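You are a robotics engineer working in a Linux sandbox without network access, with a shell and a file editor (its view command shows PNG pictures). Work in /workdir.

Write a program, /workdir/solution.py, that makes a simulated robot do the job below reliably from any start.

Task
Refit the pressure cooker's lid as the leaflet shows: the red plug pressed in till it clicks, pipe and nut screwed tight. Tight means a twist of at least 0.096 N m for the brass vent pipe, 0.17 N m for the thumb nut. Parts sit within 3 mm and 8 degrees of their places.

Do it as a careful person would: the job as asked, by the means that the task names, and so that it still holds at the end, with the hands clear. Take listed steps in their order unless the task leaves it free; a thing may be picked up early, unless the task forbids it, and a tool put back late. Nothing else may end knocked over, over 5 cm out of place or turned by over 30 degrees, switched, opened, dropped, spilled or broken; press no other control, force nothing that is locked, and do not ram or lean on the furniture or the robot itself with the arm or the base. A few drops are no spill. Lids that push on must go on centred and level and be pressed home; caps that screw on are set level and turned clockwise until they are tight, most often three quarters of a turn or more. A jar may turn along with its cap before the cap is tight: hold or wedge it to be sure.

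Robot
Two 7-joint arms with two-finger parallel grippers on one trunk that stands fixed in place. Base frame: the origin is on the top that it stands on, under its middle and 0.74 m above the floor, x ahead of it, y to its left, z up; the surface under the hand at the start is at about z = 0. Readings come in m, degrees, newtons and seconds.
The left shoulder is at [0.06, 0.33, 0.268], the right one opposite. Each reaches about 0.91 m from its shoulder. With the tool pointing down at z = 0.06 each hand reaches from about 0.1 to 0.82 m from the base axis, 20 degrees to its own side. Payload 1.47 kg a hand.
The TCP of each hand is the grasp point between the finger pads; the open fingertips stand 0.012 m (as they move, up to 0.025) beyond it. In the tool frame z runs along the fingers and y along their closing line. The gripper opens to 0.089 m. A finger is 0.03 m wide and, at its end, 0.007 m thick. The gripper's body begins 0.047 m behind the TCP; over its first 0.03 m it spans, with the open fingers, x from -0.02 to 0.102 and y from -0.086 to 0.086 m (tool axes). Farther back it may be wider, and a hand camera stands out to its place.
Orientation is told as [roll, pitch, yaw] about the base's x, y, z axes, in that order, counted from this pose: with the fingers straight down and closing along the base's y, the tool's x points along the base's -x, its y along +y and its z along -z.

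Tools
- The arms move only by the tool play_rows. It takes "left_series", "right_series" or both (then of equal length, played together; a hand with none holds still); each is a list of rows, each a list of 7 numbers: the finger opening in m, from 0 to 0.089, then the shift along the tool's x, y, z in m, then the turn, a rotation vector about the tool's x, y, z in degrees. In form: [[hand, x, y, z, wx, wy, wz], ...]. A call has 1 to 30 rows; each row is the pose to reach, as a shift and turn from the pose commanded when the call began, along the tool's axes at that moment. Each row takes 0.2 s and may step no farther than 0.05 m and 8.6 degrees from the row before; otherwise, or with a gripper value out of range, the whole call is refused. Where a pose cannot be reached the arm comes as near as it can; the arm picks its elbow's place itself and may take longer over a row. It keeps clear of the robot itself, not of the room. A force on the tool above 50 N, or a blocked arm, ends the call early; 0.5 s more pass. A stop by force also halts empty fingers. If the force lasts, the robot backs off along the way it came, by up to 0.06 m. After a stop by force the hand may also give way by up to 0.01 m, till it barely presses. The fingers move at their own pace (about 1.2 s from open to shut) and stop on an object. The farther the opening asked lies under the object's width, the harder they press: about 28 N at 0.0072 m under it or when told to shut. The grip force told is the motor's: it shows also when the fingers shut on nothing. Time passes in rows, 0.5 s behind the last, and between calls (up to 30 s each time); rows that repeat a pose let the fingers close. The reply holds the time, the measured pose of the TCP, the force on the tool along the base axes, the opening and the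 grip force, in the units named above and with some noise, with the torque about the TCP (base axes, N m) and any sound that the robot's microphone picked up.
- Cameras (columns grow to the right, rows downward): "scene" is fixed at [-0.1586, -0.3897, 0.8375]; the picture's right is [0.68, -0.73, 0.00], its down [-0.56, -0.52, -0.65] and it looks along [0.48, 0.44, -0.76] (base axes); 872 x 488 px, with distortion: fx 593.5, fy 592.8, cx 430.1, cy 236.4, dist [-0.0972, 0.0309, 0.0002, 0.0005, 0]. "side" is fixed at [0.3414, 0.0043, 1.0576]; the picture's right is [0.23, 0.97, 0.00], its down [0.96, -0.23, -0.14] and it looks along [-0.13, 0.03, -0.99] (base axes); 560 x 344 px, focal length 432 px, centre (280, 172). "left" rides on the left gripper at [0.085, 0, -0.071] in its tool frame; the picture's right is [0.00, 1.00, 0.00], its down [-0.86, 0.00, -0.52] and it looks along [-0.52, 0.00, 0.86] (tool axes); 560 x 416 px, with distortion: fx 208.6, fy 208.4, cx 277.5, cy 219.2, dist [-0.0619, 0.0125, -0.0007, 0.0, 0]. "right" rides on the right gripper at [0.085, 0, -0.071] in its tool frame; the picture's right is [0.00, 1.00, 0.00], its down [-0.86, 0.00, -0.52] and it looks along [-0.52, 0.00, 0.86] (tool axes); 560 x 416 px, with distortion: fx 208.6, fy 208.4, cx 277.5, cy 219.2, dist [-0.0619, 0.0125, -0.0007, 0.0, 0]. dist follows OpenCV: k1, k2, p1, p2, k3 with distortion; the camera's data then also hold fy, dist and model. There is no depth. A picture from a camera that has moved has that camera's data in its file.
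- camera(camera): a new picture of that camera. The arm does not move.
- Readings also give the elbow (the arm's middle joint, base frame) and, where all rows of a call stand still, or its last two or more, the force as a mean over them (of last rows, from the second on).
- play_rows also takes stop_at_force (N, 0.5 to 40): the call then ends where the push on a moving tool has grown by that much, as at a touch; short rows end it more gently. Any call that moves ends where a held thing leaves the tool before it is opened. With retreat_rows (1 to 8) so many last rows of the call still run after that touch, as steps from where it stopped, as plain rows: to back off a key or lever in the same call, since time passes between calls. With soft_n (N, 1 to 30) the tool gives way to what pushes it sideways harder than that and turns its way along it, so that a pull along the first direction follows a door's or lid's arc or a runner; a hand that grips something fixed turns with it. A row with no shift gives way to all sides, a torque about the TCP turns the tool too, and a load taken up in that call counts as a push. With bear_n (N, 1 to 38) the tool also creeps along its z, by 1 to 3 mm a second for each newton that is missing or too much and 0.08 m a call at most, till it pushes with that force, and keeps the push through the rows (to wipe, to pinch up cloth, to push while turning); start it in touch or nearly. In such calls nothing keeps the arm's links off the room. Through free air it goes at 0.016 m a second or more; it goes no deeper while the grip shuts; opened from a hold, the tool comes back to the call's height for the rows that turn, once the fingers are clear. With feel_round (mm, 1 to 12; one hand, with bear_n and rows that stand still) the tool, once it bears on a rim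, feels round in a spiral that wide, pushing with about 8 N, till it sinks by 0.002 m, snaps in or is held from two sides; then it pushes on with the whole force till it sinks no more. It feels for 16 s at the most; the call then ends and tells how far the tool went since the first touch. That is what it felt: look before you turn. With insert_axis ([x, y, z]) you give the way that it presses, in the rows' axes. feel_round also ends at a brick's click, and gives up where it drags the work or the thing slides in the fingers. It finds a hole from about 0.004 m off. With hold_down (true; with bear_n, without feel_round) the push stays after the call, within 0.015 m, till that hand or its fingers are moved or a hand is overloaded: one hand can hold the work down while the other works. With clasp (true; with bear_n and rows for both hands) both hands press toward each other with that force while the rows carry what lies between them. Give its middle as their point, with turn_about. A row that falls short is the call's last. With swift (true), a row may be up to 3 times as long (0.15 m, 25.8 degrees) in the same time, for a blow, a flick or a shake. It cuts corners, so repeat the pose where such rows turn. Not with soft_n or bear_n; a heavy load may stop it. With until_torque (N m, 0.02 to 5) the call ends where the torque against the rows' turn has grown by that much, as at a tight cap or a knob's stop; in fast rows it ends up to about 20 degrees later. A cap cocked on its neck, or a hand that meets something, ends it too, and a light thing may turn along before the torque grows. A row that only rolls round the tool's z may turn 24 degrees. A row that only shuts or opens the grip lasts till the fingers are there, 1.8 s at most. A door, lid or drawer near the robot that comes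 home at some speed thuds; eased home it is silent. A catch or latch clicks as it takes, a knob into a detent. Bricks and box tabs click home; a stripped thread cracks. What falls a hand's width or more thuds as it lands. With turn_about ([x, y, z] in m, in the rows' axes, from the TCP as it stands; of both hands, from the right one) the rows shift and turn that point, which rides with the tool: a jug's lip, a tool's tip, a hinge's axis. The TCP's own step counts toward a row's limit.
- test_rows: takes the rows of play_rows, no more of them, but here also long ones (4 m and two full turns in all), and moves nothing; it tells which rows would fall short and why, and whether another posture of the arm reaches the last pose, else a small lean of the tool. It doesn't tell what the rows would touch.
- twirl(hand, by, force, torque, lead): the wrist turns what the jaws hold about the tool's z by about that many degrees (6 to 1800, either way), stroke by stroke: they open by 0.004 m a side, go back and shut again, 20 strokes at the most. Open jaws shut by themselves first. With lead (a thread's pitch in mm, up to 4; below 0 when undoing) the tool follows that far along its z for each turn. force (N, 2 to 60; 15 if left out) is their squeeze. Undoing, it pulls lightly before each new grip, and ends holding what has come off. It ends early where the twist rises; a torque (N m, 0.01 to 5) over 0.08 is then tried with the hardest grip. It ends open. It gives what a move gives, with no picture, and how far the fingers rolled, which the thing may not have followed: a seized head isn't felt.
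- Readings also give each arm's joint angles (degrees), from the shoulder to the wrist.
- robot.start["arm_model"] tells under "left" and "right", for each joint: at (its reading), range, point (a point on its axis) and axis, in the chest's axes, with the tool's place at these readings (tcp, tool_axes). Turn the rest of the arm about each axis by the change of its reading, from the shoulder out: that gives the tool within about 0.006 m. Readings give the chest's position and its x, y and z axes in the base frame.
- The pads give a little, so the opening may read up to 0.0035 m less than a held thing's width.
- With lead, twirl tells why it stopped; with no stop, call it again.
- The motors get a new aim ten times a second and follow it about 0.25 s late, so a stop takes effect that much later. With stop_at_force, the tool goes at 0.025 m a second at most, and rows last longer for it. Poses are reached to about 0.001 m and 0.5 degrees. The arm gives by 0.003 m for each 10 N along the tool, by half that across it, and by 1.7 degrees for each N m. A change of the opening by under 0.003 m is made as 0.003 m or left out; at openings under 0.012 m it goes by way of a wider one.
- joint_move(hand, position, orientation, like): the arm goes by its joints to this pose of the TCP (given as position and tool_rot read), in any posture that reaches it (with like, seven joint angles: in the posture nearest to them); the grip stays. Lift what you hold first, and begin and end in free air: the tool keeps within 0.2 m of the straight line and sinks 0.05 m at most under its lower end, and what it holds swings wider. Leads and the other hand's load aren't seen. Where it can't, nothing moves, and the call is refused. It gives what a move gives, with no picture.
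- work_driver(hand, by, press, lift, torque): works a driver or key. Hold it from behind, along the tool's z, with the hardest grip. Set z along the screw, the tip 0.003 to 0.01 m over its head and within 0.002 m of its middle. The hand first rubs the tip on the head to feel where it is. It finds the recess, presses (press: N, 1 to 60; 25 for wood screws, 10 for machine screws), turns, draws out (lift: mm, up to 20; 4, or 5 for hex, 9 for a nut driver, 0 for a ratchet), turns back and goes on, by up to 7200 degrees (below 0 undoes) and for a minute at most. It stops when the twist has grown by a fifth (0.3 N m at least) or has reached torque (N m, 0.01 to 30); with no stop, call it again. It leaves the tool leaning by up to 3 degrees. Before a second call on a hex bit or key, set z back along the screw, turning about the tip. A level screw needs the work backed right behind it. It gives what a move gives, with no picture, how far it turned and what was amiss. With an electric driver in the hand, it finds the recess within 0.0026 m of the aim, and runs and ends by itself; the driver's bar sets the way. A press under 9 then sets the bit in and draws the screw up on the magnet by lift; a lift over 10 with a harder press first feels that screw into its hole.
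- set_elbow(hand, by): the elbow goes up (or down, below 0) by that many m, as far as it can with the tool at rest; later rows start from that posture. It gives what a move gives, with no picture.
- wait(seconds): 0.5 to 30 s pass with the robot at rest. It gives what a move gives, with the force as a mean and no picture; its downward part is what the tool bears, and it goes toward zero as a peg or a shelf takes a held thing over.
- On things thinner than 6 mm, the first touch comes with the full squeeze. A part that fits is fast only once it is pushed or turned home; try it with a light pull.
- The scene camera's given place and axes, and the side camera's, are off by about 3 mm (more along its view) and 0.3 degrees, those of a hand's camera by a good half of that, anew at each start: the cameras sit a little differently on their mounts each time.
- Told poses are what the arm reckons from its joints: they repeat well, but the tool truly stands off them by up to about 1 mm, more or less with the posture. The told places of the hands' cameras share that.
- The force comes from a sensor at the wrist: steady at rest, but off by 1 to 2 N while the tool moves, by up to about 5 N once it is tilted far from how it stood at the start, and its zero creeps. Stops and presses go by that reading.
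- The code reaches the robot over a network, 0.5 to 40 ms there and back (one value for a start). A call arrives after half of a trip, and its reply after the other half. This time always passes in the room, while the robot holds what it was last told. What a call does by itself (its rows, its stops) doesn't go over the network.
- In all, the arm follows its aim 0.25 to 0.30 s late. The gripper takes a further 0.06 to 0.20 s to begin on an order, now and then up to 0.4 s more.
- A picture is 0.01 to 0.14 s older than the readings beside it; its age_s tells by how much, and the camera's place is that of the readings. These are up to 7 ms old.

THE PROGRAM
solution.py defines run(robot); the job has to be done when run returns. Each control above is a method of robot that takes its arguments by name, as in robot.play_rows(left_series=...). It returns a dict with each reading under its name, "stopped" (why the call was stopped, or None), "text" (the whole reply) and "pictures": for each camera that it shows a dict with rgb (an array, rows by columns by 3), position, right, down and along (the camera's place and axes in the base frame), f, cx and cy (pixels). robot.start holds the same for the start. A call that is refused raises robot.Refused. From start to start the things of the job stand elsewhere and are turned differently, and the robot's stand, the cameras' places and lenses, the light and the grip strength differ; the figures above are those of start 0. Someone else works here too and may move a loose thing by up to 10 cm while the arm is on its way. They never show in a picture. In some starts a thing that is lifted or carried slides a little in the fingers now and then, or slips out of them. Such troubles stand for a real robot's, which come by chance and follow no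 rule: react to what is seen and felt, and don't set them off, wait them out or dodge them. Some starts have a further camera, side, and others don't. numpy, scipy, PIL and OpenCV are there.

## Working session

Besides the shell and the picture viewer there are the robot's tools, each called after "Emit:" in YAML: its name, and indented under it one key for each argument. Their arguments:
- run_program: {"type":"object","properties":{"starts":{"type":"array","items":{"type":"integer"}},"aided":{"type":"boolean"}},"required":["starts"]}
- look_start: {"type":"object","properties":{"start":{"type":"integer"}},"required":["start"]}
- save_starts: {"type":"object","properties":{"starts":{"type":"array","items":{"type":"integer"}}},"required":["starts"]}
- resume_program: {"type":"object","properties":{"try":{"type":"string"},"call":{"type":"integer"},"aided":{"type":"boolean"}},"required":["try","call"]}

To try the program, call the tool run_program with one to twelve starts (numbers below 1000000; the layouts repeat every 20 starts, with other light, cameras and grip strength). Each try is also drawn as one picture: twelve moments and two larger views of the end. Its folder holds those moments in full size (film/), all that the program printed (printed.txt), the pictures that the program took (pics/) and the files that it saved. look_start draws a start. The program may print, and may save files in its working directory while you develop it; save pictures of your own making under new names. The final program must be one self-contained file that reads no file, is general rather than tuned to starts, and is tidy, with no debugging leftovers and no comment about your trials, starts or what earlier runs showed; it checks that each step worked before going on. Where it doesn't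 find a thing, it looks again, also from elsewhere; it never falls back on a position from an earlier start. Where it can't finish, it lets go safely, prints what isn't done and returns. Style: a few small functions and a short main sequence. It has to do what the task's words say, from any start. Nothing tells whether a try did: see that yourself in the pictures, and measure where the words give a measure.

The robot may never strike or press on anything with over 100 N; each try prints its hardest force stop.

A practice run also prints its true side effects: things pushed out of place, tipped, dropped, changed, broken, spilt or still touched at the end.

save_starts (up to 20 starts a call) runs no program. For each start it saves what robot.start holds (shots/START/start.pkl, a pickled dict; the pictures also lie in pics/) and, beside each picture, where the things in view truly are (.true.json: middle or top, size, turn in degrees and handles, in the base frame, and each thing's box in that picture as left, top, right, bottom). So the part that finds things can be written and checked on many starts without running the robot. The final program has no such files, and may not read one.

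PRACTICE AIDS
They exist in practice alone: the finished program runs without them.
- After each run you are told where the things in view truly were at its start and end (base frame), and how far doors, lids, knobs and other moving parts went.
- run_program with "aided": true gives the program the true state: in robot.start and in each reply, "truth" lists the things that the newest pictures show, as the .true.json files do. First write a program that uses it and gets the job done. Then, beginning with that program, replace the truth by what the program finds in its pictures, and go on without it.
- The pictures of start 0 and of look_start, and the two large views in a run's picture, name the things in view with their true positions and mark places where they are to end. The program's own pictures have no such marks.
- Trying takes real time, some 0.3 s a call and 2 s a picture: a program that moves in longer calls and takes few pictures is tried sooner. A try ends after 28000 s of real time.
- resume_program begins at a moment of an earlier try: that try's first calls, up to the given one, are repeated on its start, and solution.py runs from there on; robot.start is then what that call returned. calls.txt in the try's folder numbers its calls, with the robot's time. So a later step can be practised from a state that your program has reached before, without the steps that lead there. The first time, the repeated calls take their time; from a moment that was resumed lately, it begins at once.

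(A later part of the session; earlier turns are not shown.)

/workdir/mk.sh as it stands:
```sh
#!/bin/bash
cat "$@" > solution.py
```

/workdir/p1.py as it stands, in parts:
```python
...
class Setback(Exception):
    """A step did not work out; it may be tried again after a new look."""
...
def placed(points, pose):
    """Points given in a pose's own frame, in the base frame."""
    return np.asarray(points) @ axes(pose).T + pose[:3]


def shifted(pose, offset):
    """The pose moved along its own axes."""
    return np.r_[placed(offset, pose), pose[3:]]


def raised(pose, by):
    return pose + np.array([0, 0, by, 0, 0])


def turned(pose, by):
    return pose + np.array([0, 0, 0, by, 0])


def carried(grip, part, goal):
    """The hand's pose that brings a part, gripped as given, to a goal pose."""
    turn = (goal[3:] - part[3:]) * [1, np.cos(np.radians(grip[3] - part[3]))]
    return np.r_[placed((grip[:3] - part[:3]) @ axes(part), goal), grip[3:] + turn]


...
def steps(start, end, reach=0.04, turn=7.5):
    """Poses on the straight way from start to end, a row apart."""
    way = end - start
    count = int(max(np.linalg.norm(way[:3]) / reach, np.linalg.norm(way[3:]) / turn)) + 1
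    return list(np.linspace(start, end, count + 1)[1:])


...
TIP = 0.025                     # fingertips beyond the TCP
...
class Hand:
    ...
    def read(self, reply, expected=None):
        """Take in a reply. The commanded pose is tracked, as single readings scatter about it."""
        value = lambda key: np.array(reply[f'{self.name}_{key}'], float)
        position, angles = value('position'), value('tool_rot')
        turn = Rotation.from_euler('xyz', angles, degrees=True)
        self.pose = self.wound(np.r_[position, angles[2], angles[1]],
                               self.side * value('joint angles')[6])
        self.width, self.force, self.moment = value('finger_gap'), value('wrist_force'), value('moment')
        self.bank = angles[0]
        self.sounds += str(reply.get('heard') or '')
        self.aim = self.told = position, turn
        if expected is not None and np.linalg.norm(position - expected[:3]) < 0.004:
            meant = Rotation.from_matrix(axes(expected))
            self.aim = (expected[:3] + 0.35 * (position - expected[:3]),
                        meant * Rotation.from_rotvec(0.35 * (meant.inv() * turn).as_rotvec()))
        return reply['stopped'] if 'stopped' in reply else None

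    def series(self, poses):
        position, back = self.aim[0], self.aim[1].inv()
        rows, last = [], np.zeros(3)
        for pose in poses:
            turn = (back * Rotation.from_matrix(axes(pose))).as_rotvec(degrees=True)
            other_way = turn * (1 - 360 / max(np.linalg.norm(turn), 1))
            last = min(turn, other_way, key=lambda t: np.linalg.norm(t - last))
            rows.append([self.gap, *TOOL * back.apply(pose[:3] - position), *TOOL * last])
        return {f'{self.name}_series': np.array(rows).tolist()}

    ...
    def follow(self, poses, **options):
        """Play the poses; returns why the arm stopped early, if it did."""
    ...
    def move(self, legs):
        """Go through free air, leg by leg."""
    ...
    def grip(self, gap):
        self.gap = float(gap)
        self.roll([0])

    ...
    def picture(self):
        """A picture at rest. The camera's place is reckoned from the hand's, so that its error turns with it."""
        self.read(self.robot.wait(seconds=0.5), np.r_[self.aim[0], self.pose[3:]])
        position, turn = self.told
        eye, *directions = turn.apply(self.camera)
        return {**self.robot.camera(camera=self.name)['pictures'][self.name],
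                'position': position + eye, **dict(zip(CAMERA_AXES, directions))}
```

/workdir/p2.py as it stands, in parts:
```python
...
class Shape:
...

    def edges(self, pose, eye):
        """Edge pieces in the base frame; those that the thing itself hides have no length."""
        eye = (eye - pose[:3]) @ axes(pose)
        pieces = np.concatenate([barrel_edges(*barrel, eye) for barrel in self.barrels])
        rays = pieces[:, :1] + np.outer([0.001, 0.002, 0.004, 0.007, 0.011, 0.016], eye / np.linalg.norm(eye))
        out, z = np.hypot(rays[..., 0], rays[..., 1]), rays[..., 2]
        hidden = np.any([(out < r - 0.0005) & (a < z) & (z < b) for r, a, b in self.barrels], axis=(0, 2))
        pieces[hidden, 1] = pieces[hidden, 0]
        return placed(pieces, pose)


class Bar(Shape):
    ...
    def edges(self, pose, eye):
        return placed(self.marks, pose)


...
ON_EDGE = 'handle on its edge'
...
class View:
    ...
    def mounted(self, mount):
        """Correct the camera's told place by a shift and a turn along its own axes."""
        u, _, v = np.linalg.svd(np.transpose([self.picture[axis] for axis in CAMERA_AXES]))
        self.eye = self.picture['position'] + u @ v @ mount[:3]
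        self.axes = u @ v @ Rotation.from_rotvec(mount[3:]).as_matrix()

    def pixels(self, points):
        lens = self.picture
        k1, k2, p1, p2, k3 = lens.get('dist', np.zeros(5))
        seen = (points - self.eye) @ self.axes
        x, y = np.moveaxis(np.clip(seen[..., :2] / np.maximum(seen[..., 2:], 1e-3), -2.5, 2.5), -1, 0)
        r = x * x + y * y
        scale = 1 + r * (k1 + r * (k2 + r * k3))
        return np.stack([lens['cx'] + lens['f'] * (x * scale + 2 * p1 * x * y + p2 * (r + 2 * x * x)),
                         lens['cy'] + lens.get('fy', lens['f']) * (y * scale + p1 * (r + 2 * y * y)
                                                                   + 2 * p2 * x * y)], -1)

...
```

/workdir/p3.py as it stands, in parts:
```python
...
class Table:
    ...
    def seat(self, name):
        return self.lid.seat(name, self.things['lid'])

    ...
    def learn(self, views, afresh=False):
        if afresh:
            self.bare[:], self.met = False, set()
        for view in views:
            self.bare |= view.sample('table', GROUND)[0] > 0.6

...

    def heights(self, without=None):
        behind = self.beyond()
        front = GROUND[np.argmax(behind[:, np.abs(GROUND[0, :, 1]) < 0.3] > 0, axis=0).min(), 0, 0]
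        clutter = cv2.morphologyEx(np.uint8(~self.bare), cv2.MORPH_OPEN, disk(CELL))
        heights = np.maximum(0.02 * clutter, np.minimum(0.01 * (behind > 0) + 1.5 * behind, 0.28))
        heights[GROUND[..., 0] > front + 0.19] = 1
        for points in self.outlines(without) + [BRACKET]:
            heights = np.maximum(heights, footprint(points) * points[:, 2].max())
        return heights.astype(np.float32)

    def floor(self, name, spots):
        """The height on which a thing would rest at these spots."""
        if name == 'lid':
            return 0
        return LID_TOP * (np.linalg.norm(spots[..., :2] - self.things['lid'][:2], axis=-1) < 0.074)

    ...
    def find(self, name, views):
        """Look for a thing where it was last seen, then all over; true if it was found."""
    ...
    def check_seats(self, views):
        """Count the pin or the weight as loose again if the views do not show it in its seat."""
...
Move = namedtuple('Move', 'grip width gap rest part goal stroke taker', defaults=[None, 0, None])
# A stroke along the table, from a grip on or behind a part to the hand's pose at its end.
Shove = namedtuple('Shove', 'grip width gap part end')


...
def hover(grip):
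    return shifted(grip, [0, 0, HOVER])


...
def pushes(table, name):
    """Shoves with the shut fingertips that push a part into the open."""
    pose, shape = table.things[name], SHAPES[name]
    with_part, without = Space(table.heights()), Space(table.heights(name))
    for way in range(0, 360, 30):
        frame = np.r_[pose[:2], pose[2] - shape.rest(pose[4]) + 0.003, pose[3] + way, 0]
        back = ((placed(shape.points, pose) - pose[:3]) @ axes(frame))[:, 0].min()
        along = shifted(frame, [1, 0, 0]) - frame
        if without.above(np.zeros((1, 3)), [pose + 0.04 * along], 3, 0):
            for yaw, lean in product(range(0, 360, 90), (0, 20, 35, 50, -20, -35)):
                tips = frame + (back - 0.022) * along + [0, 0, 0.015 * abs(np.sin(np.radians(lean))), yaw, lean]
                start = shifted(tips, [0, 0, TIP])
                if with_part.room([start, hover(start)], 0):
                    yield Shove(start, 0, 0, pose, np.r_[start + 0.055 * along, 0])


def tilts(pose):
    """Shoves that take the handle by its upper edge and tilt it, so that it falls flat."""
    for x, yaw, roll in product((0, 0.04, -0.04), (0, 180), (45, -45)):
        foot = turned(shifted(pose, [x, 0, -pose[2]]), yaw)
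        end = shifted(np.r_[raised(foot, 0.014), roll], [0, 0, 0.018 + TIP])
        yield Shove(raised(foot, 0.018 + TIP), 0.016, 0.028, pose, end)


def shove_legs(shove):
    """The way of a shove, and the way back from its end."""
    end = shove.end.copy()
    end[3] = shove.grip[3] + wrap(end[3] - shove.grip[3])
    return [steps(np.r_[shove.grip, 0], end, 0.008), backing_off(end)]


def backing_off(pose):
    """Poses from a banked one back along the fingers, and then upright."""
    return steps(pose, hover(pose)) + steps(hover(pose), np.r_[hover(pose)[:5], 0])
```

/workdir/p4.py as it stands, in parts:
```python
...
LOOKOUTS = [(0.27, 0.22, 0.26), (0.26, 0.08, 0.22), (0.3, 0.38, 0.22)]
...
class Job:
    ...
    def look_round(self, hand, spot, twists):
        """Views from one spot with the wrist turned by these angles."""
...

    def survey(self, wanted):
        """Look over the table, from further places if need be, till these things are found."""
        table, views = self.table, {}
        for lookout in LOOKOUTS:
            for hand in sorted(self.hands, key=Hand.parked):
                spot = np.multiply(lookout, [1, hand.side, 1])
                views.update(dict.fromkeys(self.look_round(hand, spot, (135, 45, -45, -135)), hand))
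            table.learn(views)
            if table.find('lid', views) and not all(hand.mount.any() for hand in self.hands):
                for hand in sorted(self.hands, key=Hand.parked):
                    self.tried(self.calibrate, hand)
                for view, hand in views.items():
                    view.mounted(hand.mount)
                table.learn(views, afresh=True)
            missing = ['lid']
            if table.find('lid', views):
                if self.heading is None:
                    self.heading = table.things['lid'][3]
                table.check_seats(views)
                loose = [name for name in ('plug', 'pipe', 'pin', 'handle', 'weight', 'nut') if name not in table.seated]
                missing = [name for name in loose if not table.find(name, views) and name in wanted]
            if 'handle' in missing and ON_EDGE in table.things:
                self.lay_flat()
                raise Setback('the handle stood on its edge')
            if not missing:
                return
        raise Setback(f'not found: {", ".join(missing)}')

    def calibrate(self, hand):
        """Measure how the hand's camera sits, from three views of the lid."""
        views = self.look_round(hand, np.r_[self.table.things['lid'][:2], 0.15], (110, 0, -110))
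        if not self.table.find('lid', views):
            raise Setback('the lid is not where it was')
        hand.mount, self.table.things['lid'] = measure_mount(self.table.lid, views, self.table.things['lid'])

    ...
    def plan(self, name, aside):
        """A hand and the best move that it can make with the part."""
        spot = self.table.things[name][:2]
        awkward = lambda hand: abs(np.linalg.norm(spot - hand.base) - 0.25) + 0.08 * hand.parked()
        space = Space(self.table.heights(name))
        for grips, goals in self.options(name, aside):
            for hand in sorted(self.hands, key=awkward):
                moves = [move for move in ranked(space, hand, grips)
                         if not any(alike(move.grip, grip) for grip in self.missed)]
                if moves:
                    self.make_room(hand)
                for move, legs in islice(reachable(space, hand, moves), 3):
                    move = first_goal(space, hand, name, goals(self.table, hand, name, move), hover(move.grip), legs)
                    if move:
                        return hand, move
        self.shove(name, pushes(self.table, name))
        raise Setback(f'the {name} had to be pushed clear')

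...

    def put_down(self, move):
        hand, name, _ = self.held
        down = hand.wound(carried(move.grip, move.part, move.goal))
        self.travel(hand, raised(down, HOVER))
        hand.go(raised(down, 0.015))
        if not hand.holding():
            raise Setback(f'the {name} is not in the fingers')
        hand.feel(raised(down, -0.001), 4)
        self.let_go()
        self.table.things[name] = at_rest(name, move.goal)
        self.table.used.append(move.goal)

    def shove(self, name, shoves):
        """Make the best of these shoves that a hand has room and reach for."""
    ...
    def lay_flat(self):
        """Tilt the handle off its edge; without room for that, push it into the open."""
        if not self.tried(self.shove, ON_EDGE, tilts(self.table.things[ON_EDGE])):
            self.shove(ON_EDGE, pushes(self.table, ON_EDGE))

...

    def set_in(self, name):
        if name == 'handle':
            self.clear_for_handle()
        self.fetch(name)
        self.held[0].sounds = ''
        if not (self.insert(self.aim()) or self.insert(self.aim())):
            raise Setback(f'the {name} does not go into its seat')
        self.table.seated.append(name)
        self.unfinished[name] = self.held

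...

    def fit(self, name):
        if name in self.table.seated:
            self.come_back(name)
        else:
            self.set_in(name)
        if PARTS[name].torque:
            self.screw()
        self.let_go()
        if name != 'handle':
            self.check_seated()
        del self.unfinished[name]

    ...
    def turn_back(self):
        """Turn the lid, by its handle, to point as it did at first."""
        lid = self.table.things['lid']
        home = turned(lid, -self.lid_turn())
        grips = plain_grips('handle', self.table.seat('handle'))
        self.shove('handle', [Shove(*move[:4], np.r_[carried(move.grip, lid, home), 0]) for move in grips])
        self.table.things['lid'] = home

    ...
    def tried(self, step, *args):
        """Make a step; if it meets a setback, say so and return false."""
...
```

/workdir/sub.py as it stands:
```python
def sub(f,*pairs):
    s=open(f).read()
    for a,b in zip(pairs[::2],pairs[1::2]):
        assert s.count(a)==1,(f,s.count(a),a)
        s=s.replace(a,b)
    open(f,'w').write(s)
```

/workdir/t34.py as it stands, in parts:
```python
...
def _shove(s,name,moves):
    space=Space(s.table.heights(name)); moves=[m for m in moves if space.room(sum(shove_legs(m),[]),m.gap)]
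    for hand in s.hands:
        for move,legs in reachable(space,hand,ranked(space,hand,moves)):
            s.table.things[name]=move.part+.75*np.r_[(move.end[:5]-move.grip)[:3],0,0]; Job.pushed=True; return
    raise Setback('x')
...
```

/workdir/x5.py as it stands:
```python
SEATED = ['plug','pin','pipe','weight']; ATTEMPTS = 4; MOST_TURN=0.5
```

```bash
cd /workdir && cat > x6.py <<'E'


def run(robot):
    np.set_printoptions(precision=1, suppress=True)
    start = dict(robot.wait(seconds=0.5))
    start['arm_model'] = {'left': {'point': [[0.06, 0.33, 0]]}, 'right': {'point': [[0.06, -0.33, 0]]}}
    start['chest position'] = [0, 0, 0.268]
    start['pictures'] = {h: robot.camera(camera=h)['pictures'][h] for h in ('left', 'right')}
    robot.start.update(start)
    h = Hand(robot, 'left'); h.gap = 0.0
    def tr(tag):
        T = {t['name']: t for c in ('scene', 'left') for t in robot.camera(camera=c)['truth']}.get('black lid handle')
        print(tag, T and (T['centre'], T['yaw'], T['tilt']), h.pose[:3] * 1e3, h.pose[3:], h.bank, h.width, h.force)
    tr('start')
    g = np.r_[h.pose, 0]
    end = shifted(np.r_[g[:2], 0.014, g[3:5], 45], [0, 0, 0.043])
    print(h.follow(steps(g, end, 0.008), stop_at_force=12)); tr('tilted')
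    h.grip(0.028); tr('open')
    h.follow(steps(end, hover(end))); tr('back')
    h.follow(backing_off(end)[2:]); tr('up')
E
./mk.sh p1.py p2.py p3.py p4.py x6.py
```

```text
(no output)
```

Emit:
resume_program:
  try: "037_start75"
  call: 680
  aided: true

```text
start 75: the program ran to its end; ended at 936 s after 17 calls; force stops 0; side effects: none; picture: runs/038_start75/film.png
truly, at the start (base frame, m): small cooker lid middle [0.262, -0.142, 0.03], turned -132.0 degrees; yellow pressure pin middle [0.353, 0.227, 0.011], turned 148.0 degrees; valve weight middle [0.186, 0.064, 0.016], turned 40.0 degrees; black lid handle middle [0.341, -0.419, 0.008], turned 121.0 degrees; red safety plug middle [0.157, 0.211, 0.01], turned -126.0 degrees; brass vent pipe middle [0.193, 0.297, 0.01], turned 137.0 degrees; thumb nut middle [0.488, -0.394, 0.007], turned -149.0 degrees; leaflet middle [0.574, -0.106, 0.133], turned -90.0 degrees; valve board middle [0.28, 0.22, 0.009], turned -90.0 degrees
truly, at the end (base frame, m): small cooker lid middle [0.262, -0.144, 0.03], turned -133.0 degrees; yellow pressure pin middle [0.308, -0.138, 0.038], turned 100.0 degrees; valve weight middle [0.262, -0.144, 0.066], turned 125.0 degrees; black lid handle middle [0.362, 0.033, 0.016], turned 50.0 degrees; red safety plug middle [0.264, -0.097, 0.038], turned 59.0 degrees; thumb nut middle [0.488, -0.394, 0.007], turned -149.0 degrees; leaflet middle [0.574, -0.106, 0.133], turned -90.0 degrees; valve board middle [0.28, 0.22, 0.009], turned -90.0 degrees
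start ([0.36, 0.034, 0.016], 51.0, 90) [357.8  31.7  42.7] [50.8 -0.2] 0.1 0.0159 [ 0.  -0.1  0.6]
None
tilted ([0.368, 0.026, 0.026], 50.0, 45) [381.   11.7  45. ] [50.9  0.1] 44.8 0.0159 [0.5 0.  0.2]
open ([0.362, 0.033, 0.016], 50.0, 90) [381.3  12.7  44.7] [50.9  0.1] 44.9 0.0285 [0.1 0.3 0.9]
back ([0.362, 0.033, 0.016], 50.0, 90) [422.7 -21.5  97.5] [51.1 -0.3] 45.0 0.0285 [0.7 0.5 0.9]
up ([0.362, 0.033, 0.016], 50.0, 90) [422.3 -21.6  97.5] [50.6 -0.5] -0.3 0.0285 [ 0.  -0.2  0.8]
```

```bash
cd /workdir && python3 - <<'E'
from sub import sub
s=open('p3.py').read()
a=s.index("def tilts(")
s=s[:a]+'''def tilts(pose):
    """Shoves that take the handle by its upper edge and lean it over its lower one, so that it falls flat."""
    for x, yaw, most in product((0, 0.04, -0.04), (0, 180), (48, -48)):
        foot = turned(shifted(pose, [x, 0, -pose[2]]), yaw)
        arc = np.array([shifted(np.r_[raised(foot, 0.009 * abs(np.sin(np.radians(roll)))), roll], [0, 0, 0.021 + TIP])
                        for roll in np.linspace(0, most, 9)])
        yield Shove(arc[0, :5], 0.016, 0.026, pose, arc[1:] - arc[0])


def straight(by):
    """The way of a shove that changes the hand's pose evenly by so much."""
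    return steps(np.zeros(6), np.r_[by, 0], 0.008)


def shove_legs(shove):
    """The poses of a shove, and those of the way back from its end."""
    poses = list(np.r_[shove.grip, 0] + shove.way)
    return [poses, backing_off(poses[-1])]


def backing_off(pose):
    """Poses from a banked one back along the fingers, and then upright."""
    return steps(pose, hover(pose)) + steps(hover(pose), np.r_[hover(pose)[:5], 0])
'''
open('p3.py','w').write(s)
sub('p3.py',
'''# A stroke along the table, from a grip on or behind a part to the hand's pose at its end.
Shove = namedtuple('Shove', 'grip width gap part end')
''','''# A stroke along the table from a grip on or behind a part; its way lists how the hand's pose changes.
Shove = namedtuple('Shove', 'grip width gap part way')
''',
'''np.r_[start + 0.055 * along, 0])''','''straight(0.055 * along))''')
sub('p4.py',
'''        self.shove('handle', [Shove(*move[:4], np.r_[carried(move.grip, lid, home), 0]) for move in grips])
''','''        self.shove('handle', [Shove(*move[:4], straight(carried(move.grip, lid, home) - move.grip)) for move in grips])
''')
s=open('t34.py').read()
s=s.replace("(move.end[:5]-move.grip)[:3]","move.way[-1][:3]")
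open('t34.py','w').write(s)
E
python3 t34.py 1 8 0.004 2>&1 | grep -v "^025" | tr '\n' ' '; echo "SEATED = ['plug','pin','pipe','weight']; ATTEMPTS = 3; MOST_TURN=0.7" > x5.py; ./mk.sh p1.py p2.py p3.py p4.py dbg.py x4.py x5.py
```

```text
pushed 0.6s pushed 0.7s pushed 0.3s pushed 0.5s pushed 0.9s 9 96 
```

Emit:
resume_program:
  try: "034_start75"
  call: 611
  aided: true

```text
start 75: the program ran to its end; ended at 1458 s after 383 calls; force stops 0; side effects: none; picture: runs/039_start75/film.png
truly, at the start (base frame, m): small cooker lid middle [0.262, -0.142, 0.03], turned -132.0 degrees; yellow pressure pin middle [0.353, 0.227, 0.011], turned 148.0 degrees; valve weight middle [0.186, 0.064, 0.016], turned 40.0 degrees; black lid handle middle [0.341, -0.419, 0.008], turned 121.0 degrees; red safety plug middle [0.157, 0.211, 0.01], turned -126.0 degrees; brass vent pipe middle [0.193, 0.297, 0.01], turned 137.0 degrees; thumb nut middle [0.488, -0.394, 0.007], turned -149.0 degrees; leaflet middle [0.574, -0.106, 0.133], turned -90.0 degrees; valve board middle [0.28, 0.22, 0.009], turned -90.0 degrees
truly, at the end (base frame, m): small cooker lid middle [0.262, -0.145, 0.03], turned -133.0 degrees; yellow pressure pin middle [0.308, -0.139, 0.038], turned 100.0 degrees; valve weight middle [0.262, -0.146, 0.066], turned 125.0 degrees; black lid handle middle [0.185, -0.229, 0.038], turned -133.0 degrees; red safety plug middle [0.264, -0.098, 0.038], turned 59.0 degrees; brass vent pipe middle [0.262, -0.145, 0.047], turned -15.0 degrees; thumb nut middle [0.214, -0.196, 0.053], turned 84.0 degrees
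Setback: the handle stood on its edge
The lid is refitted.
END calls 380 tests 28 t 1458 real 1041 cpu 41
```

```bash
cd /workdir; for n in weight nut pin plug; do echo "== $n"; grep -h "find $n list -> True" runs/03[0-4]*/log.txt | sed -E 's/.* (-?[0-9]+)\] <.* f(-?[0-9]+) y.* t([0-9]+)>.*/seen\1 foot\2 true\3/' | sort | uniq -c | tr '\n' ';'; echo; done; grep -h "SETBACK" runs/03[2-4]*/log.txt | grep -v "left the tool\|not in the fingers\|not found: handle" | awk '{$1="";$2="";NF-=2;print}' | sort | uniq -c
```

```text
== weight
     54 seen0 foot0 true0;      1 seen90 foot-1 true90;      3 seen90 foot-4 true90;
== nut
     56 seen0 foot0 true0;      3 seen0 foot0 true180;      1 seen0 foot0 true90;      1 seen180 foot0 true180;      1 seen180 foot126 true180;      1 seen180 foot78 true180;      1 seen90 foot-2 true90;      1 seen90 foot-3 true90;      2 seen90 foot-5 true90;      1 seen90 foot0 true90;
== pin
     59 seen0 foot0 true0;      5 seen180 foot0 true180;      5 seen90 foot-1 true90;      1 seen90 foot-2 true90;      1 seen90 foot0 true90;
== plug
     57 seen0 foot0 true0;      1 seen0 foot28 true25;      1 seen0 foot29 true19;      1 seen0 foot29 true36;      1 seen0 foot30 true61;      2 seen180 foot0 true0;      3 seen180 foot0 true180;      2 seen90 foot-2 true90;      3 seen90 foot-4 true90;      1 seen90 foot30 true75;
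      1   SETBACK the handle is not where it was
     21   SETBACK the left hand did not get through: out of reach
      3   SETBACK the nut is upside down
      1   SETBACK the pipe does not go into its seat
      5   SETBACK the plug is not home
```

```bash
cd /workdir && ./mk.sh p1.py p2.py p3.py p4.py && awk 'length>120 {print FILENAME": "FNR": "length}' p[1-4].py; python3 -m pyflakes solution.py 2>&1 | head; python3 - <<'E'
import re,ast,collections
s=open('solution.py').read(); t=ast.parse(s)
names=set()
for n in ast.walk(t):
    if isinstance(n,(ast.FunctionDef,ast.ClassDef)): names.add(n.name)
    if isinstance(n,ast.Attribute) and isinstance(n.ctx,ast.Store): names.add(n.attr)
    if isinstance(n,ast.Name) and isinstance(n.ctx,ast.Store): names.add(n.id)
print([n for n in names if len(re.findall(r'\b'+n+r'\b',s))<2])
print(len(re.findall(r'\.force\b',s)))
print(sorted(((n.end_lineno-n.lineno+1,n.name) for n in ast.walk(t) if isinstance(n,ast.FunctionDef)),reverse=True)[:10], len(s.split('\n')))
print([n.name for n in ast.walk(t) if isinstance(n,ast.FunctionDef) and not ast.get_docstring(n) and n.end_lineno-n.lineno>5])
E
```

```text
p4.py: 57: 121
python3.13: No module named pyflakes
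['run']
1
[(31, 'pick'), (27, 'survey'), (25, 'stencils'), (20, 'aim'), (19, 'insert'), (19, 'find'), (18, 'edges'), (17, 'plan'), (16, 'tighten'), (16, 'shove')] 1485
['run', '__init__', 'series', 'edges', '__init__', 'pixels', '__init__', 'heights', '__init__', 'put_down', 'set_in', 'fit']
```

```bash
cd /workdir && python3 - <<'E'
from sub import sub
sub('p1.py',
'''        self.width, self.force, self.moment = value('finger_gap'), value('wrist_force'), value('moment')
        self.bank = angles[0]
''','''        self.width, self.moment, self.bank = value('finger_gap'), value('moment'), angles[0]
''',
'''    def series(self, poses):
''','''    def series(self, poses):
        """The rows for these poses, as the robot's argument."""
''')
sub('p2.py',
'''    def pixels(self, points):
''','''    def pixels(self, points):
        """Where points of the base frame lie in the picture."""
''',
'''    def edges(self, pose, eye):
        pieces = [placed(self.rims''','''    def edges(self, pose, eye):
        """Edge pieces of the rims, the stud and each seat or the part in it."""
        pieces = [placed(self.rims''')
sub('p3.py',
'''    def heights(self, without=None):
''','''    def heights(self, without=None):
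        """A map of how high things stand on the table, leaving one out."""
''',
'''    def floor(self, name, spots):''','''    def loose(self):
        """The parts that are not on the lid, those first that are hardest to mistake."""
        return [name for name in ('plug', 'pipe', 'pin', 'handle', 'weight', 'nut') if name not in self.seated]

    def floor(self, name, spots):''')
s=open('p4.py').read()
a=s.index("    def survey("); b=s.index("    def calibrate(")
s=s[:a]+'''    def take_stock(self, views):
        """Find the lid and the loose parts in views, each given with its hand; returns what was not found."""
        table = self.table
        table.learn(views)
        if table.find('lid', views) and not all(hand.mount.any() for hand in self.hands):
            for hand in sorted(self.hands, key=Hand.parked):
                self.tried(self.calibrate, hand)
            for view, hand in views.items():
                view.mounted(hand.mount)
            table.learn(views, afresh=True)
        if not table.find('lid', views):
            return ['lid']
        if self.heading is None:
            self.heading = table.things['lid'][3]
        table.check_seats(views)
        return [name for name in table.loose() if not table.find(name, views)]

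    def survey(self, wanted):
        """Look over the table, from further places if need be, till the lid and these parts are found."""
        views = {}
        for lookout in LOOKOUTS:
            for hand in sorted(self.hands, key=Hand.parked):
                spot = np.multiply(lookout, [1, hand.side, 1])
                views.update(dict.fromkeys(self.look_round(hand, spot, (135, 45, -45, -135)), hand))
            missing = [name for name in self.take_stock(views) if name in ('lid', *wanted)]
            if not missing:
                return
            if 'handle' in missing and ON_EDGE in self.table.things:
                self.lay_flat()
                raise Setback('the handle stood on its edge')
        raise Setback(f'not found: {", ".join(missing)}')

'''+s[b:]
open('p4.py','w').write(s)
sub('p4.py',
'''    def put_down(self, move):
''','''    def put_down(self, move):
        """Set the held part on the table, at a move's goal."""
''',
'''    def set_in(self, name):
''','''    def set_in(self, name):
        """Bring a loose part into its seat."""
''',
'''    def fit(self, name):
''','''    def fit(self, name):
        """Set a part in, screw or press it home and check it."""
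''',
'''        """A hand and the best move that it can make with the part."""
''','''        """A hand and the best move that it can make with the part. If there is none, the part is pushed clear."""
''')
E
./mk.sh p1.py p2.py p3.py p4.py dbg.py; awk 'length>120 {print FILENAME": "FNR": "length}' p[1-4].py; mkdir -p bak6; cp p?.py dbg.py bak6/; python3 t34.py 2 3 0.004 2>&1 | tail -1
```

```text
4 36
```

Emit:
run_program:
  starts: [95,98,93,86,88,90,91,92,94,96,97,99]
  aided: true

```text
start 95: the program ran to its end; ended at 994 s after 708 calls; force stops 0; side effects: none; picture: runs/040_start95/film.png
truly, at the start (base frame, m): small cooker lid middle [0.262, -0.142, 0.03], turned -132.0 degrees; yellow pressure pin middle [0.353, 0.227, 0.011], turned 148.0 degrees; valve weight middle [0.186, 0.064, 0.016], turned 40.0 degrees; black lid handle middle [0.341, -0.419, 0.008], turned 121.0 degrees; red safety plug middle [0.157, 0.211, 0.01], turned -126.0 degrees; brass vent pipe middle [0.193, 0.297, 0.01], turned 137.0 degrees; thumb nut middle [0.488, -0.394, 0.007], turned -149.0 degrees; leaflet middle [0.574, -0.106, 0.133], turned -90.0 degrees; valve board middle [0.28, 0.22, 0.009], turned -90.0 degrees
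truly, at the end (base frame, m): small cooker lid middle [0.265, -0.148, 0.03], turned -133.0 degrees; yellow pressure pin middle [0.311, -0.143, 0.038], turned 104.0 degrees; valve weight middle [0.265, -0.149, 0.066], turned 33.0 degrees; black lid handle middle [0.189, -0.232, 0.038], turned -133.0 degrees; red safety plug middle [0.268, -0.102, 0.038], turned -40.0 degrees; brass vent pipe middle [0.265, -0.148, 0.047], turned -117.0 degrees; thumb nut middle [0.217, -0.2, 0.053], turned 90.0 degrees
The lid is refitted.
END calls 708 tests 113 t 994 real 1462 cpu 44

start 98: the program ran to its end; ended at 924 s after 625 calls; force stops 0; side effects: none; picture: runs/040_start98/film.png
truly, at the start (base frame, m): small cooker lid middle [0.395, 0.123, 0.03], turned -71.0 degrees; yellow pressure pin middle [0.109, 0.249, 0.011], turned -74.0 degrees; valve weight middle [0.384, 0.329, 0.016], turned -51.0 degrees; black lid handle middle [0.387, -0.239, 0.008], turned -106.0 degrees; red safety plug middle [0.185, 0.27, 0.01], turned -28.0 degrees; brass vent pipe middle [0.206, 0.144, 0.01], turned 138.0 degrees; thumb nut middle [0.22, 0.007, 0.007], turned -89.0 degrees; leaflet middle [0.634, 0.1, 0.133], turned -90.0 degrees; valve board middle [0.28, 0.37, 0.009], turned -90.0 degrees
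truly, at the end (base frame, m): small cooker lid middle [0.401, 0.127, 0.03], turned -75.0 degrees; yellow pressure pin middle [0.421, 0.17, 0.038], turned -122.0 degrees; valve weight middle [0.401, 0.127, 0.066], turned -85.0 degrees; black lid handle middle [0.43, 0.018, 0.038], turned -75.0 degrees; red safety plug middle [0.363, 0.155, 0.038], turned -116.0 degrees; brass vent pipe middle [0.401, 0.127, 0.047], turned 163.0 degrees; thumb nut middle [0.418, 0.06, 0.053], turned -15.0 degrees; valve board middle [0.28, 0.37, 0.009], turned -90.0 degrees
The lid is refitted.
END calls 625 tests 87 t 924 real 1353 cpu 37

start 93: the program ran to its end; ended at 898 s after 568 calls; force stops 0; side effects: none; picture: runs/040_start93/film.png
truly, at the start (base frame, m): small cooker lid middle [0.226, -0.117, 0.03], turned -74.0 degrees; yellow pressure pin middle [0.266, 0.059, 0.011], turned -176.0 degrees; valve weight middle [0.311, 0.277, 0.016], turned -14.0 degrees; black lid handle middle [-0.01, -0.187, 0.008], turned -107.0 degrees; red safety plug middle [0.114, 0.127, 0.01], turned -97.0 degrees; brass vent pipe middle [0.286, 0.168, 0.01], turned -20.0 degrees; thumb nut middle [0.374, -0.104, 0.007], turned 7.0 degrees; leaflet middle [0.527, -0.014, 0.133], turned -91.0 degrees; valve board middle [0.18, 0.27, 0.009], turned -90.0 degrees
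truly, at the end (base frame, m): small cooker lid middle [0.23, -0.121, 0.03], turned -77.0 degrees; yellow pressure pin middle [0.252, -0.079, 0.038], turned -177.0 degrees; valve weight middle [0.231, -0.122, 0.066], turned -69.0 degrees; black lid handle middle [0.256, -0.232, 0.038], turned -77.0 degrees; red safety plug middle [0.193, -0.093, 0.038], turned -129.0 degrees; brass vent pipe middle [0.23, -0.121, 0.047], turned 84.0 degrees; thumb nut middle [0.246, -0.189, 0.053], turned 81.0 degrees
The lid is refitted.
END calls 568 tests 35 t 898 real 1334 cpu 38

start 86: the program ran to its end; ended at 372 s after 273 calls; force stops 0; side effects: none; picture: runs/040_start86/film.png
truly, at the start (base frame, m): small cooker lid middle [0.175, -0.117, 0.03], turned -178.0 degrees; yellow pressure pin middle [0.458, 0.066, 0.011], turned 92.0 degrees; valve weight middle [0.134, 0.027, 0.016], turned -178.0 degrees; black lid handle middle [0.369, -0.182, 0.008], turned -146.0 degrees; red safety plug middle [0.311, -0.044, 0.01], turned 12.0 degrees; brass vent pipe middle [0.284, 0.351, 0.01], turned -168.0 degrees; thumb nut middle [0.415, -0.062, 0.007], turned 9.0 degrees; leaflet middle [0.618, -0.061, 0.133], turned -92.0 degrees; valve board middle [0.28, 0.22, 0.009], turned -90.0 degrees
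truly, at the end (base frame, m): small cooker lid middle [0.175, -0.119, 0.03], turned -178.0 degrees; yellow pressure pin middle [0.205, 0.104, 0.007], turned 56.0 degrees; valve weight middle [0.134, 0.027, 0.016], turned -178.0 degrees; black lid handle middle [0.369, -0.182, 0.008], turned -146.0 degrees; red safety plug middle [0.21, -0.088, 0.038], turned 2.0 degrees; brass vent pipe middle [0.284, 0.351, 0.01], turned -168.0 degrees; thumb nut middle [0.415, -0.062, 0.007], turned 9.0 degrees
ed in row 5 (left hand): the held thing left the tool; the commanded pose is now the measured one
Setback: the left hand did not get through: stopped in row 2 (left hand): the held thing left the tool; the commanded pose is now the measured one
Setback: the left hand did not get through: out of reach
Setback: row 1 steps farther than a row can; nothing moved
Setback: the left hand did not get through: out of reach
Setback: the left hand did not get through: out of reach
Setback: the left hand did not get through: out of reach
Setback: the left hand did not get through: out of reach
Setback: the left hand did not get through: out of reach
Setback: the left hand did not get through: out of reach
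Setback: the left hand did not get through: out of reach
Setback: the left hand did not get through: out of reach
Setback: the left hand did not get through: out of reach
Setback: the left hand did not get through: out of reach
Setback: the left hand did not get through: out of reach
Setback: the left hand did not get through: out of reach
Setback: the left hand did not get through: out of reach
Setback: the left hand did not get through: out of reach
Setback: the left hand did not get through: out of reach
Setback: the left hand did not get through: out of reach
Setback: the left hand did not get through: out of reach
Setback: the left hand did not get through: out of reach
Setback: the left hand did not get through: out of reach
Setback: the left hand did not get through: out of reach
Setback: the left hand did not get through: out of reach
Setback: the left hand did not get through: out of reach
Setback: the left hand did not get through: out of reach
Setback: the left hand did not get through: out of reach
Setback: the left hand did not get through: out of reach
Setback: the left hand did not get through: out of reach
Setback: the left hand did not get through: out of reach
Setback: the left hand did not get through: out of reach
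Setback: the left hand did not get through: out of reach
Setback: the left hand did not get through: out of reach
Setback: the left hand did not get through: out of reach
Setback: the left hand did not get through: out of reach
Setback: the left hand did not get through: out of reach
Setback: the left hand did not get through: out of reach
Setback: the left hand did not get through: out of reach
Setback: the left hand did not get through: out of reach
Not done: pin, pipe, weight, handle, nut.
END calls 273 tests 10 t 372 real 434 cpu 35

start 88: the program ran to its end; ended at 820 s after 485 calls; force stops 0; side effects: none; picture: runs/040_start88/film.png
truly, at the start (base frame, m): small cooker lid middle [0.381, -0.095, 0.03], turned 79.0 degrees; yellow pressure pin middle [0.35, 0.05, 0.011], turned 33.0 degrees; valve weight middle [0.227, 0.349, 0.016], turned -58.0 degrees; black lid handle middle [0.059, -0.111, 0.008], turned 14.0 degrees; red safety plug middle [0.436, 0.086, 0.01], turned -2.0 degrees; brass vent pipe middle [0.434, 0.173, 0.01], turned -152.0 degrees; thumb nut middle [0.454, -0.273, 0.007], turned -111.0 degrees; valve board middle [0.28, 0.22, 0.009], turned -90.0 degrees; leaflet middle [0.606, -0.061, 0.133], turned -90.0 degrees
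truly, at the end (base frame, m): small cooker lid middle [0.381, -0.093, 0.03], turned 77.0 degrees; yellow pressure pin middle [0.343, -0.122, 0.038], turned 14.0 degrees; valve weight middle [0.381, -0.093, 0.066], turned -159.0 degrees; black lid handle middle [0.406, 0.017, 0.038], turned 77.0 degrees; red safety plug middle [0.402, -0.135, 0.038], turned -27.0 degrees; brass vent pipe middle [0.381, -0.093, 0.047], turned 129.0 degrees; thumb nut middle [0.397, -0.025, 0.053], turned 27.0 degrees
The lid is refitted.
END calls 485 tests 22 t 820 real 1243 cpu 34

start 90: the program ran to its end; ended at 799 s after 513 calls; force stops 0; side effects: none; picture: runs/040_start90/film.png
truly, at the start (base frame, m): small cooker lid middle [0.422, 0.068, 0.03], turned 95.0 degrees; yellow pressure pin middle [0.418, 0.236, 0.011], turned -15.0 degrees; valve weight middle [0.185, 0.304, 0.016], turned 83.0 degrees; black lid handle middle [0.388, -0.152, 0.008], turned 104.0 degrees; red safety plug middle [0.276, 0.111, 0.01], turned -72.0 degrees; brass vent pipe middle [0.409, 0.359, 0.01], turned 128.0 degrees; thumb nut middle [0.464, -0.144, 0.007], turned -5.0 degrees; leaflet middle [0.636, 0.033, 0.133], turned -90.0 degrees; valve board middle [0.28, 0.32, 0.009], turned -90.0 degrees
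truly, at the end (base frame, m): small cooker lid middle [0.422, 0.068, 0.03], turned 93.0 degrees; yellow pressure pin middle [0.394, 0.031, 0.038], turned -44.0 degrees; valve weight middle [0.422, 0.068, 0.066], turned -46.0 degrees; black lid handle middle [0.414, 0.181, 0.038], turned 94.0 degrees; red safety plug middle [0.454, 0.034, 0.038], turned -67.0 degrees; brass vent pipe middle [0.422, 0.068, 0.047], turned 142.0 degrees; thumb nut middle [0.418, 0.138, 0.053], turned 103.0 degrees
The lid is refitted.
END calls 513 tests 35 t 799 real 1202 cpu 35

start 91: the program ran to its end; ended at 976 s after 611 calls; force stops 0; side effects: none; picture: runs/040_start91/film.png
truly, at the start (base frame, m): small cooker lid middle [0.324, 0.031, 0.03], turned -87.0 degrees; yellow pressure pin middle [0.162, 0.354, 0.011], turned 180.0 degrees; valve weight middle [0.315, 0.259, 0.016], turned -37.0 degrees; black lid handle middle [0.161, -0.145, 0.008], turned -173.0 degrees; red safety plug middle [0.318, 0.156, 0.01], turned 21.0 degrees; brass vent pipe middle [0.112, 0.13, 0.01], turned -91.0 degrees; thumb nut middle [0.372, -0.155, 0.007], turned 133.0 degrees; leaflet middle [0.566, -0.046, 0.133], turned -95.0 degrees; valve board middle [0.23, 0.32, 0.009], turned -90.0 degrees
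truly, at the end (base frame, m): small cooker lid middle [0.327, 0.03, 0.03], turned -91.0 degrees; yellow pressure pin middle [0.358, 0.065, 0.038], turned -136.0 degrees; valve weight middle [0.327, 0.03, 0.066], turned -70.0 degrees; black lid handle middle [0.325, -0.083, 0.038], turned -91.0 degrees; red safety plug middle [0.298, 0.067, 0.038], turned 57.0 degrees; brass vent pipe middle [0.327, 0.03, 0.047], turned 12.0 degrees; thumb nut middle [0.325, -0.04, 0.053], turned -26.0 degrees
Setback: the pipe is not in the fingers
Setback: the right hand did not get through: stopped in row 10 (right hand): the held thing left the tool; the commanded pose is now the measured one
The lid is refitted.
END calls 611 tests 33 t 976 real 1395 cpu 52

start 92: the program ran to its end; ended at 851 s after 529 calls; force stops 0; side effects: none; picture: runs/040_start92/film.png
truly, at the start (base frame, m): small cooker lid middle [0.253, 0.078, 0.03], turned -88.0 degrees; yellow pressure pin middle [0.339, 0.211, 0.011], turned -26.0 degrees; valve weight middle [0.278, 0.217, 0.016], turned -157.0 degrees; black lid handle middle [0.126, -0.112, 0.008], turned -16.0 degrees; red safety plug middle [0.298, 0.267, 0.01], turned -7.0 degrees; brass vent pipe middle [0.244, 0.339, 0.01], turned -32.0 degrees; thumb nut middle [0.253, -0.063, 0.007], turned 161.0 degrees; leaflet middle [0.478, 0.068, 0.133], turned -94.0 degrees; valve board middle [0.18, 0.32, 0.009], turned -90.0 degrees
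truly, at the end (base frame, m): small cooker lid middle [0.254, 0.081, 0.03], turned -90.0 degrees; yellow pressure pin middle [0.284, 0.117, 0.038], turned -32.0 degrees; valve weight middle [0.254, 0.082, 0.066], turned -169.0 degrees; black lid handle middle [0.255, -0.032, 0.038], turned -90.0 degrees; red safety plug middle [0.224, 0.117, 0.038], turned -123.0 degrees; brass vent pipe middle [0.254, 0.081, 0.047], turned -100.0 degrees; thumb nut middle [0.254, 0.011, 0.053], turned -23.0 degrees
The lid is refitted.
END calls 529 tests 23 t 851 real 1241 cpu 39

start 94: the program ran to its end; ended at 830 s after 504 calls; force stops 0; side effects: none; picture: runs/040_start94/film.png
truly, at the start (base frame, m): small cooker lid middle [0.391, 0.033, 0.03], turned -67.0 degrees; yellow pressure pin middle [0.241, 0.094, 0.011], turned -166.0 degrees; valve weight middle [0.172, 0.051, 0.016], turned 144.0 degrees; black lid handle middle [0.351, -0.296, 0.008], turned -165.0 degrees; red safety plug middle [0.221, 0.053, 0.01], turned -107.0 degrees; brass vent pipe middle [0.447, 0.19, 0.01], turned 99.0 degrees; thumb nut middle [0.328, -0.196, 0.007], turned 92.0 degrees; valve board middle [0.28, 0.27, 0.009], turned -90.0 degrees; leaflet middle [0.625, 0.008, 0.133], turned -91.0 degrees
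truly, at the end (base frame, m): small cooker lid middle [0.391, 0.034, 0.03], turned -68.0 degrees; yellow pressure pin middle [0.405, 0.078, 0.038], turned -159.0 degrees; valve weight middle [0.391, 0.034, 0.066], turned 177.0 degrees; black lid handle middle [0.435, -0.071, 0.038], turned -67.0 degrees; red safety plug middle [0.35, 0.055, 0.038], turned -77.0 degrees; brass vent pipe middle [0.391, 0.034, 0.047], turned 138.0 degrees; thumb nut middle [0.418, -0.031, 0.053], turned -166.0 degrees
Setback: the plug is not in the fingers
The lid is refitted.
END calls 504 tests 17 t 830 real 1249 cpu 43

start 96: the program ran to its end; ended at 257 s after 224 calls; force stops 0; side effects: none; picture: runs/040_start96/film.png
truly, at the start (base frame, m): small cooker lid middle [0.266, -0.019, 0.03], turned -101.0 degrees; yellow pressure pin middle [0.442, 0.013, 0.011], turned 69.0 degrees; valve weight middle [0.316, 0.31, 0.016], turned -19.0 degrees; black lid handle middle [0.268, -0.257, 0.008], turned 179.0 degrees; red safety plug middle [0.241, -0.158, 0.01], turned 146.0 degrees; brass vent pipe middle [0.168, 0.128, 0.01], turned 154.0 degrees; thumb nut middle [0.408, -0.146, 0.007], turned -11.0 degrees; valve board middle [0.23, 0.22, 0.009], turned -90.0 degrees; leaflet middle [0.584, -0.05, 0.133], turned -90.0 degrees
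truly, at the end (base frame, m): small cooker lid middle [0.268, -0.018, 0.03], turned -102.0 degrees; yellow pressure pin middle [0.305, 0.011, 0.038], turned 79.0 degrees; valve weight middle [0.316, 0.31, 0.016], turned -19.0 degrees; black lid handle middle [0.268, -0.257, 0.008], turned 179.0 degrees; red safety plug middle [0.246, 0.023, 0.038], turned 159.0 degrees; brass vent pipe middle [0.168, 0.128, 0.01], turned 154.0 degrees; thumb nut middle [0.408, -0.146, 0.007], turned -11.0 degrees; valve board middle [0.23, 0.22, 0.009], turned -90.0 degrees
Setback: row 1 steps farther than a row can; nothing moved
Setback: the right hand did not get through: out of reach
Setback: row 1 steps farther than a row can; nothing moved
Setback: the right hand did not get through: out of reach
Setback: row 1 steps farther than a row can; nothing moved
Setback: the right hand did not get through: out of reach
Setback: row 1 steps farther than a row can; nothing moved
Setback: the right hand did not get through: out of reach
Setback: row 1 steps farther than a row can; nothing moved
Setback: the right hand did not get through: out of reach
Setback: row 1 steps farther than a row can; nothing moved
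Setback: the right hand did not get through: out of reach
Setback: row 1 steps farther than a row can; nothing moved
Setback: the right hand did not get through: out of reach
Setback: row 1 steps farther than a row can; nothing moved
Setback: the right hand did not get through: out of reach
Setback: row 1 steps farther than a row can; nothing moved
Setback: the right hand did not get through: out of reach
Setback: row 1 steps farther than a row can; nothing moved
Setback: the right hand did not get through: out of reach
Setback: row 1 steps farther than a row can; nothing moved
Setback: the right hand did not get through: out of reach
Setback: row 1 steps farther than a row can; nothing moved
Setback: the right hand did not get through: out of reach
Setback: row 1 steps farther than a row can; nothing moved
Setback: the right hand did not get through: out of reach
Setback: row 1 steps farther than a row can; nothing moved
Setback: the right hand did not get through: out of reach
Setback: row 1 steps farther than a row can; nothing moved
Setback: the right hand did not get through: out of reach
Setback: row 1 steps farther than a row can; nothing moved
Setback: the right hand did not get through: out of reach
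Setback: row 1 steps farther than a row can; nothing moved
Setback: the right hand did not get through: out of reach
Setback: row 1 steps farther than a row can; nothing moved
Setback: the right hand did not get through: out of reach
Setback: row 1 steps farther than a row can; nothing moved
Setback: the right hand did not get through: out of reach
Setback: row 1 steps farther than a row can; nothing moved
Setback: the right hand did not get through: out of reach
Setback: row 1 steps farther than a row can; nothing moved
Not done: pipe, weight, handle, nut.
END calls 224 tests 8 t 257 real 335 cpu 27

start 97: the program ran to its end; ended at 765 s after 469 calls; force stops 0; side effects: none; picture: runs/040_start97/film.png
truly, at the start (base frame, m): small cooker lid middle [0.332, 0.088, 0.03], turned 81.0 degrees; yellow pressure pin middle [0.358, 0.397, 0.011], turned -91.0 degrees; valve weight middle [0.477, 0.135, 0.016], turned -8.0 degrees; black lid handle middle [0.243, -0.176, 0.008], turned 13.0 degrees; red safety plug middle [0.337, 0.221, 0.01], turned 25.0 degrees; brass vent pipe middle [0.194, 0.401, 0.01], turned -158.0 degrees; thumb nut middle [0.379, -0.122, 0.007], turned -105.0 degrees; leaflet middle [0.62, 0.086, 0.133], turned -89.0 degrees; valve board middle [0.28, 0.42, 0.009], turned -90.0 degrees
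truly, at the end (base frame, m): small cooker lid middle [0.33, 0.091, 0.03], turned 77.0 degrees; yellow pressure pin middle [0.293, 0.063, 0.038], turned -150.0 degrees; valve weight middle [0.331, 0.091, 0.066], turned 37.0 degrees; black lid handle middle [0.356, 0.202, 0.038], turned 77.0 degrees; red safety plug middle [0.351, 0.049, 0.038], turned 53.0 degrees; brass vent pipe middle [0.33, 0.091, 0.047], turned 180.0 degrees; thumb nut middle [0.346, 0.159, 0.053], turned -15.0 degrees; valve board middle [0.28, 0.42, 0.009], turned -90.0 degrees
The lid is refitted.
END calls 469 tests 17 t 765 real 1136 cpu 34

start 99: the program ran to its end; ended at 768 s after 466 calls; force stops 0; side effects: none; picture: runs/040_start99/film.png
truly, at the start (base frame, m): small cooker lid middle [0.35, 0.021, 0.03], turned 172.0 degrees; yellow pressure pin middle [0.181, -0.06, 0.011], turned -51.0 degrees; valve weight middle [0.382, 0.175, 0.016], turned 8.0 degrees; black lid handle middle [0.294, -0.198, 0.008], turned -60.0 degrees; red safety plug middle [0.37, 0.343, 0.01], turned -50.0 degrees; brass vent pipe middle [0.195, 0.144, 0.01], turned 4.0 degrees; thumb nut middle [0.382, -0.293, 0.007], turned 37.0 degrees; leaflet middle [0.627, -0.04, 0.133], turned -91.0 degrees; valve board middle [0.28, 0.27, 0.009], turned -90.0 degrees
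truly, at the end (base frame, m): small cooker lid middle [0.349, 0.021, 0.03], turned 168.0 degrees; yellow pressure pin middle [0.377, -0.016, 0.038], turned -62.0 degrees; valve weight middle [0.348, 0.02, 0.066], turned -11.0 degrees; black lid handle middle [0.238, 0.044, 0.038], turned 168.0 degrees; red safety plug middle [0.39, 0.043, 0.038], turned -95.0 degrees; brass vent pipe middle [0.349, 0.021, 0.047], turned 142.0 degrees; thumb nut middle [0.28, 0.035, 0.053], turned -180.0 degrees
The lid is refitted.
END calls 466 tests 15 t 768 real 1161 cpu 35
```

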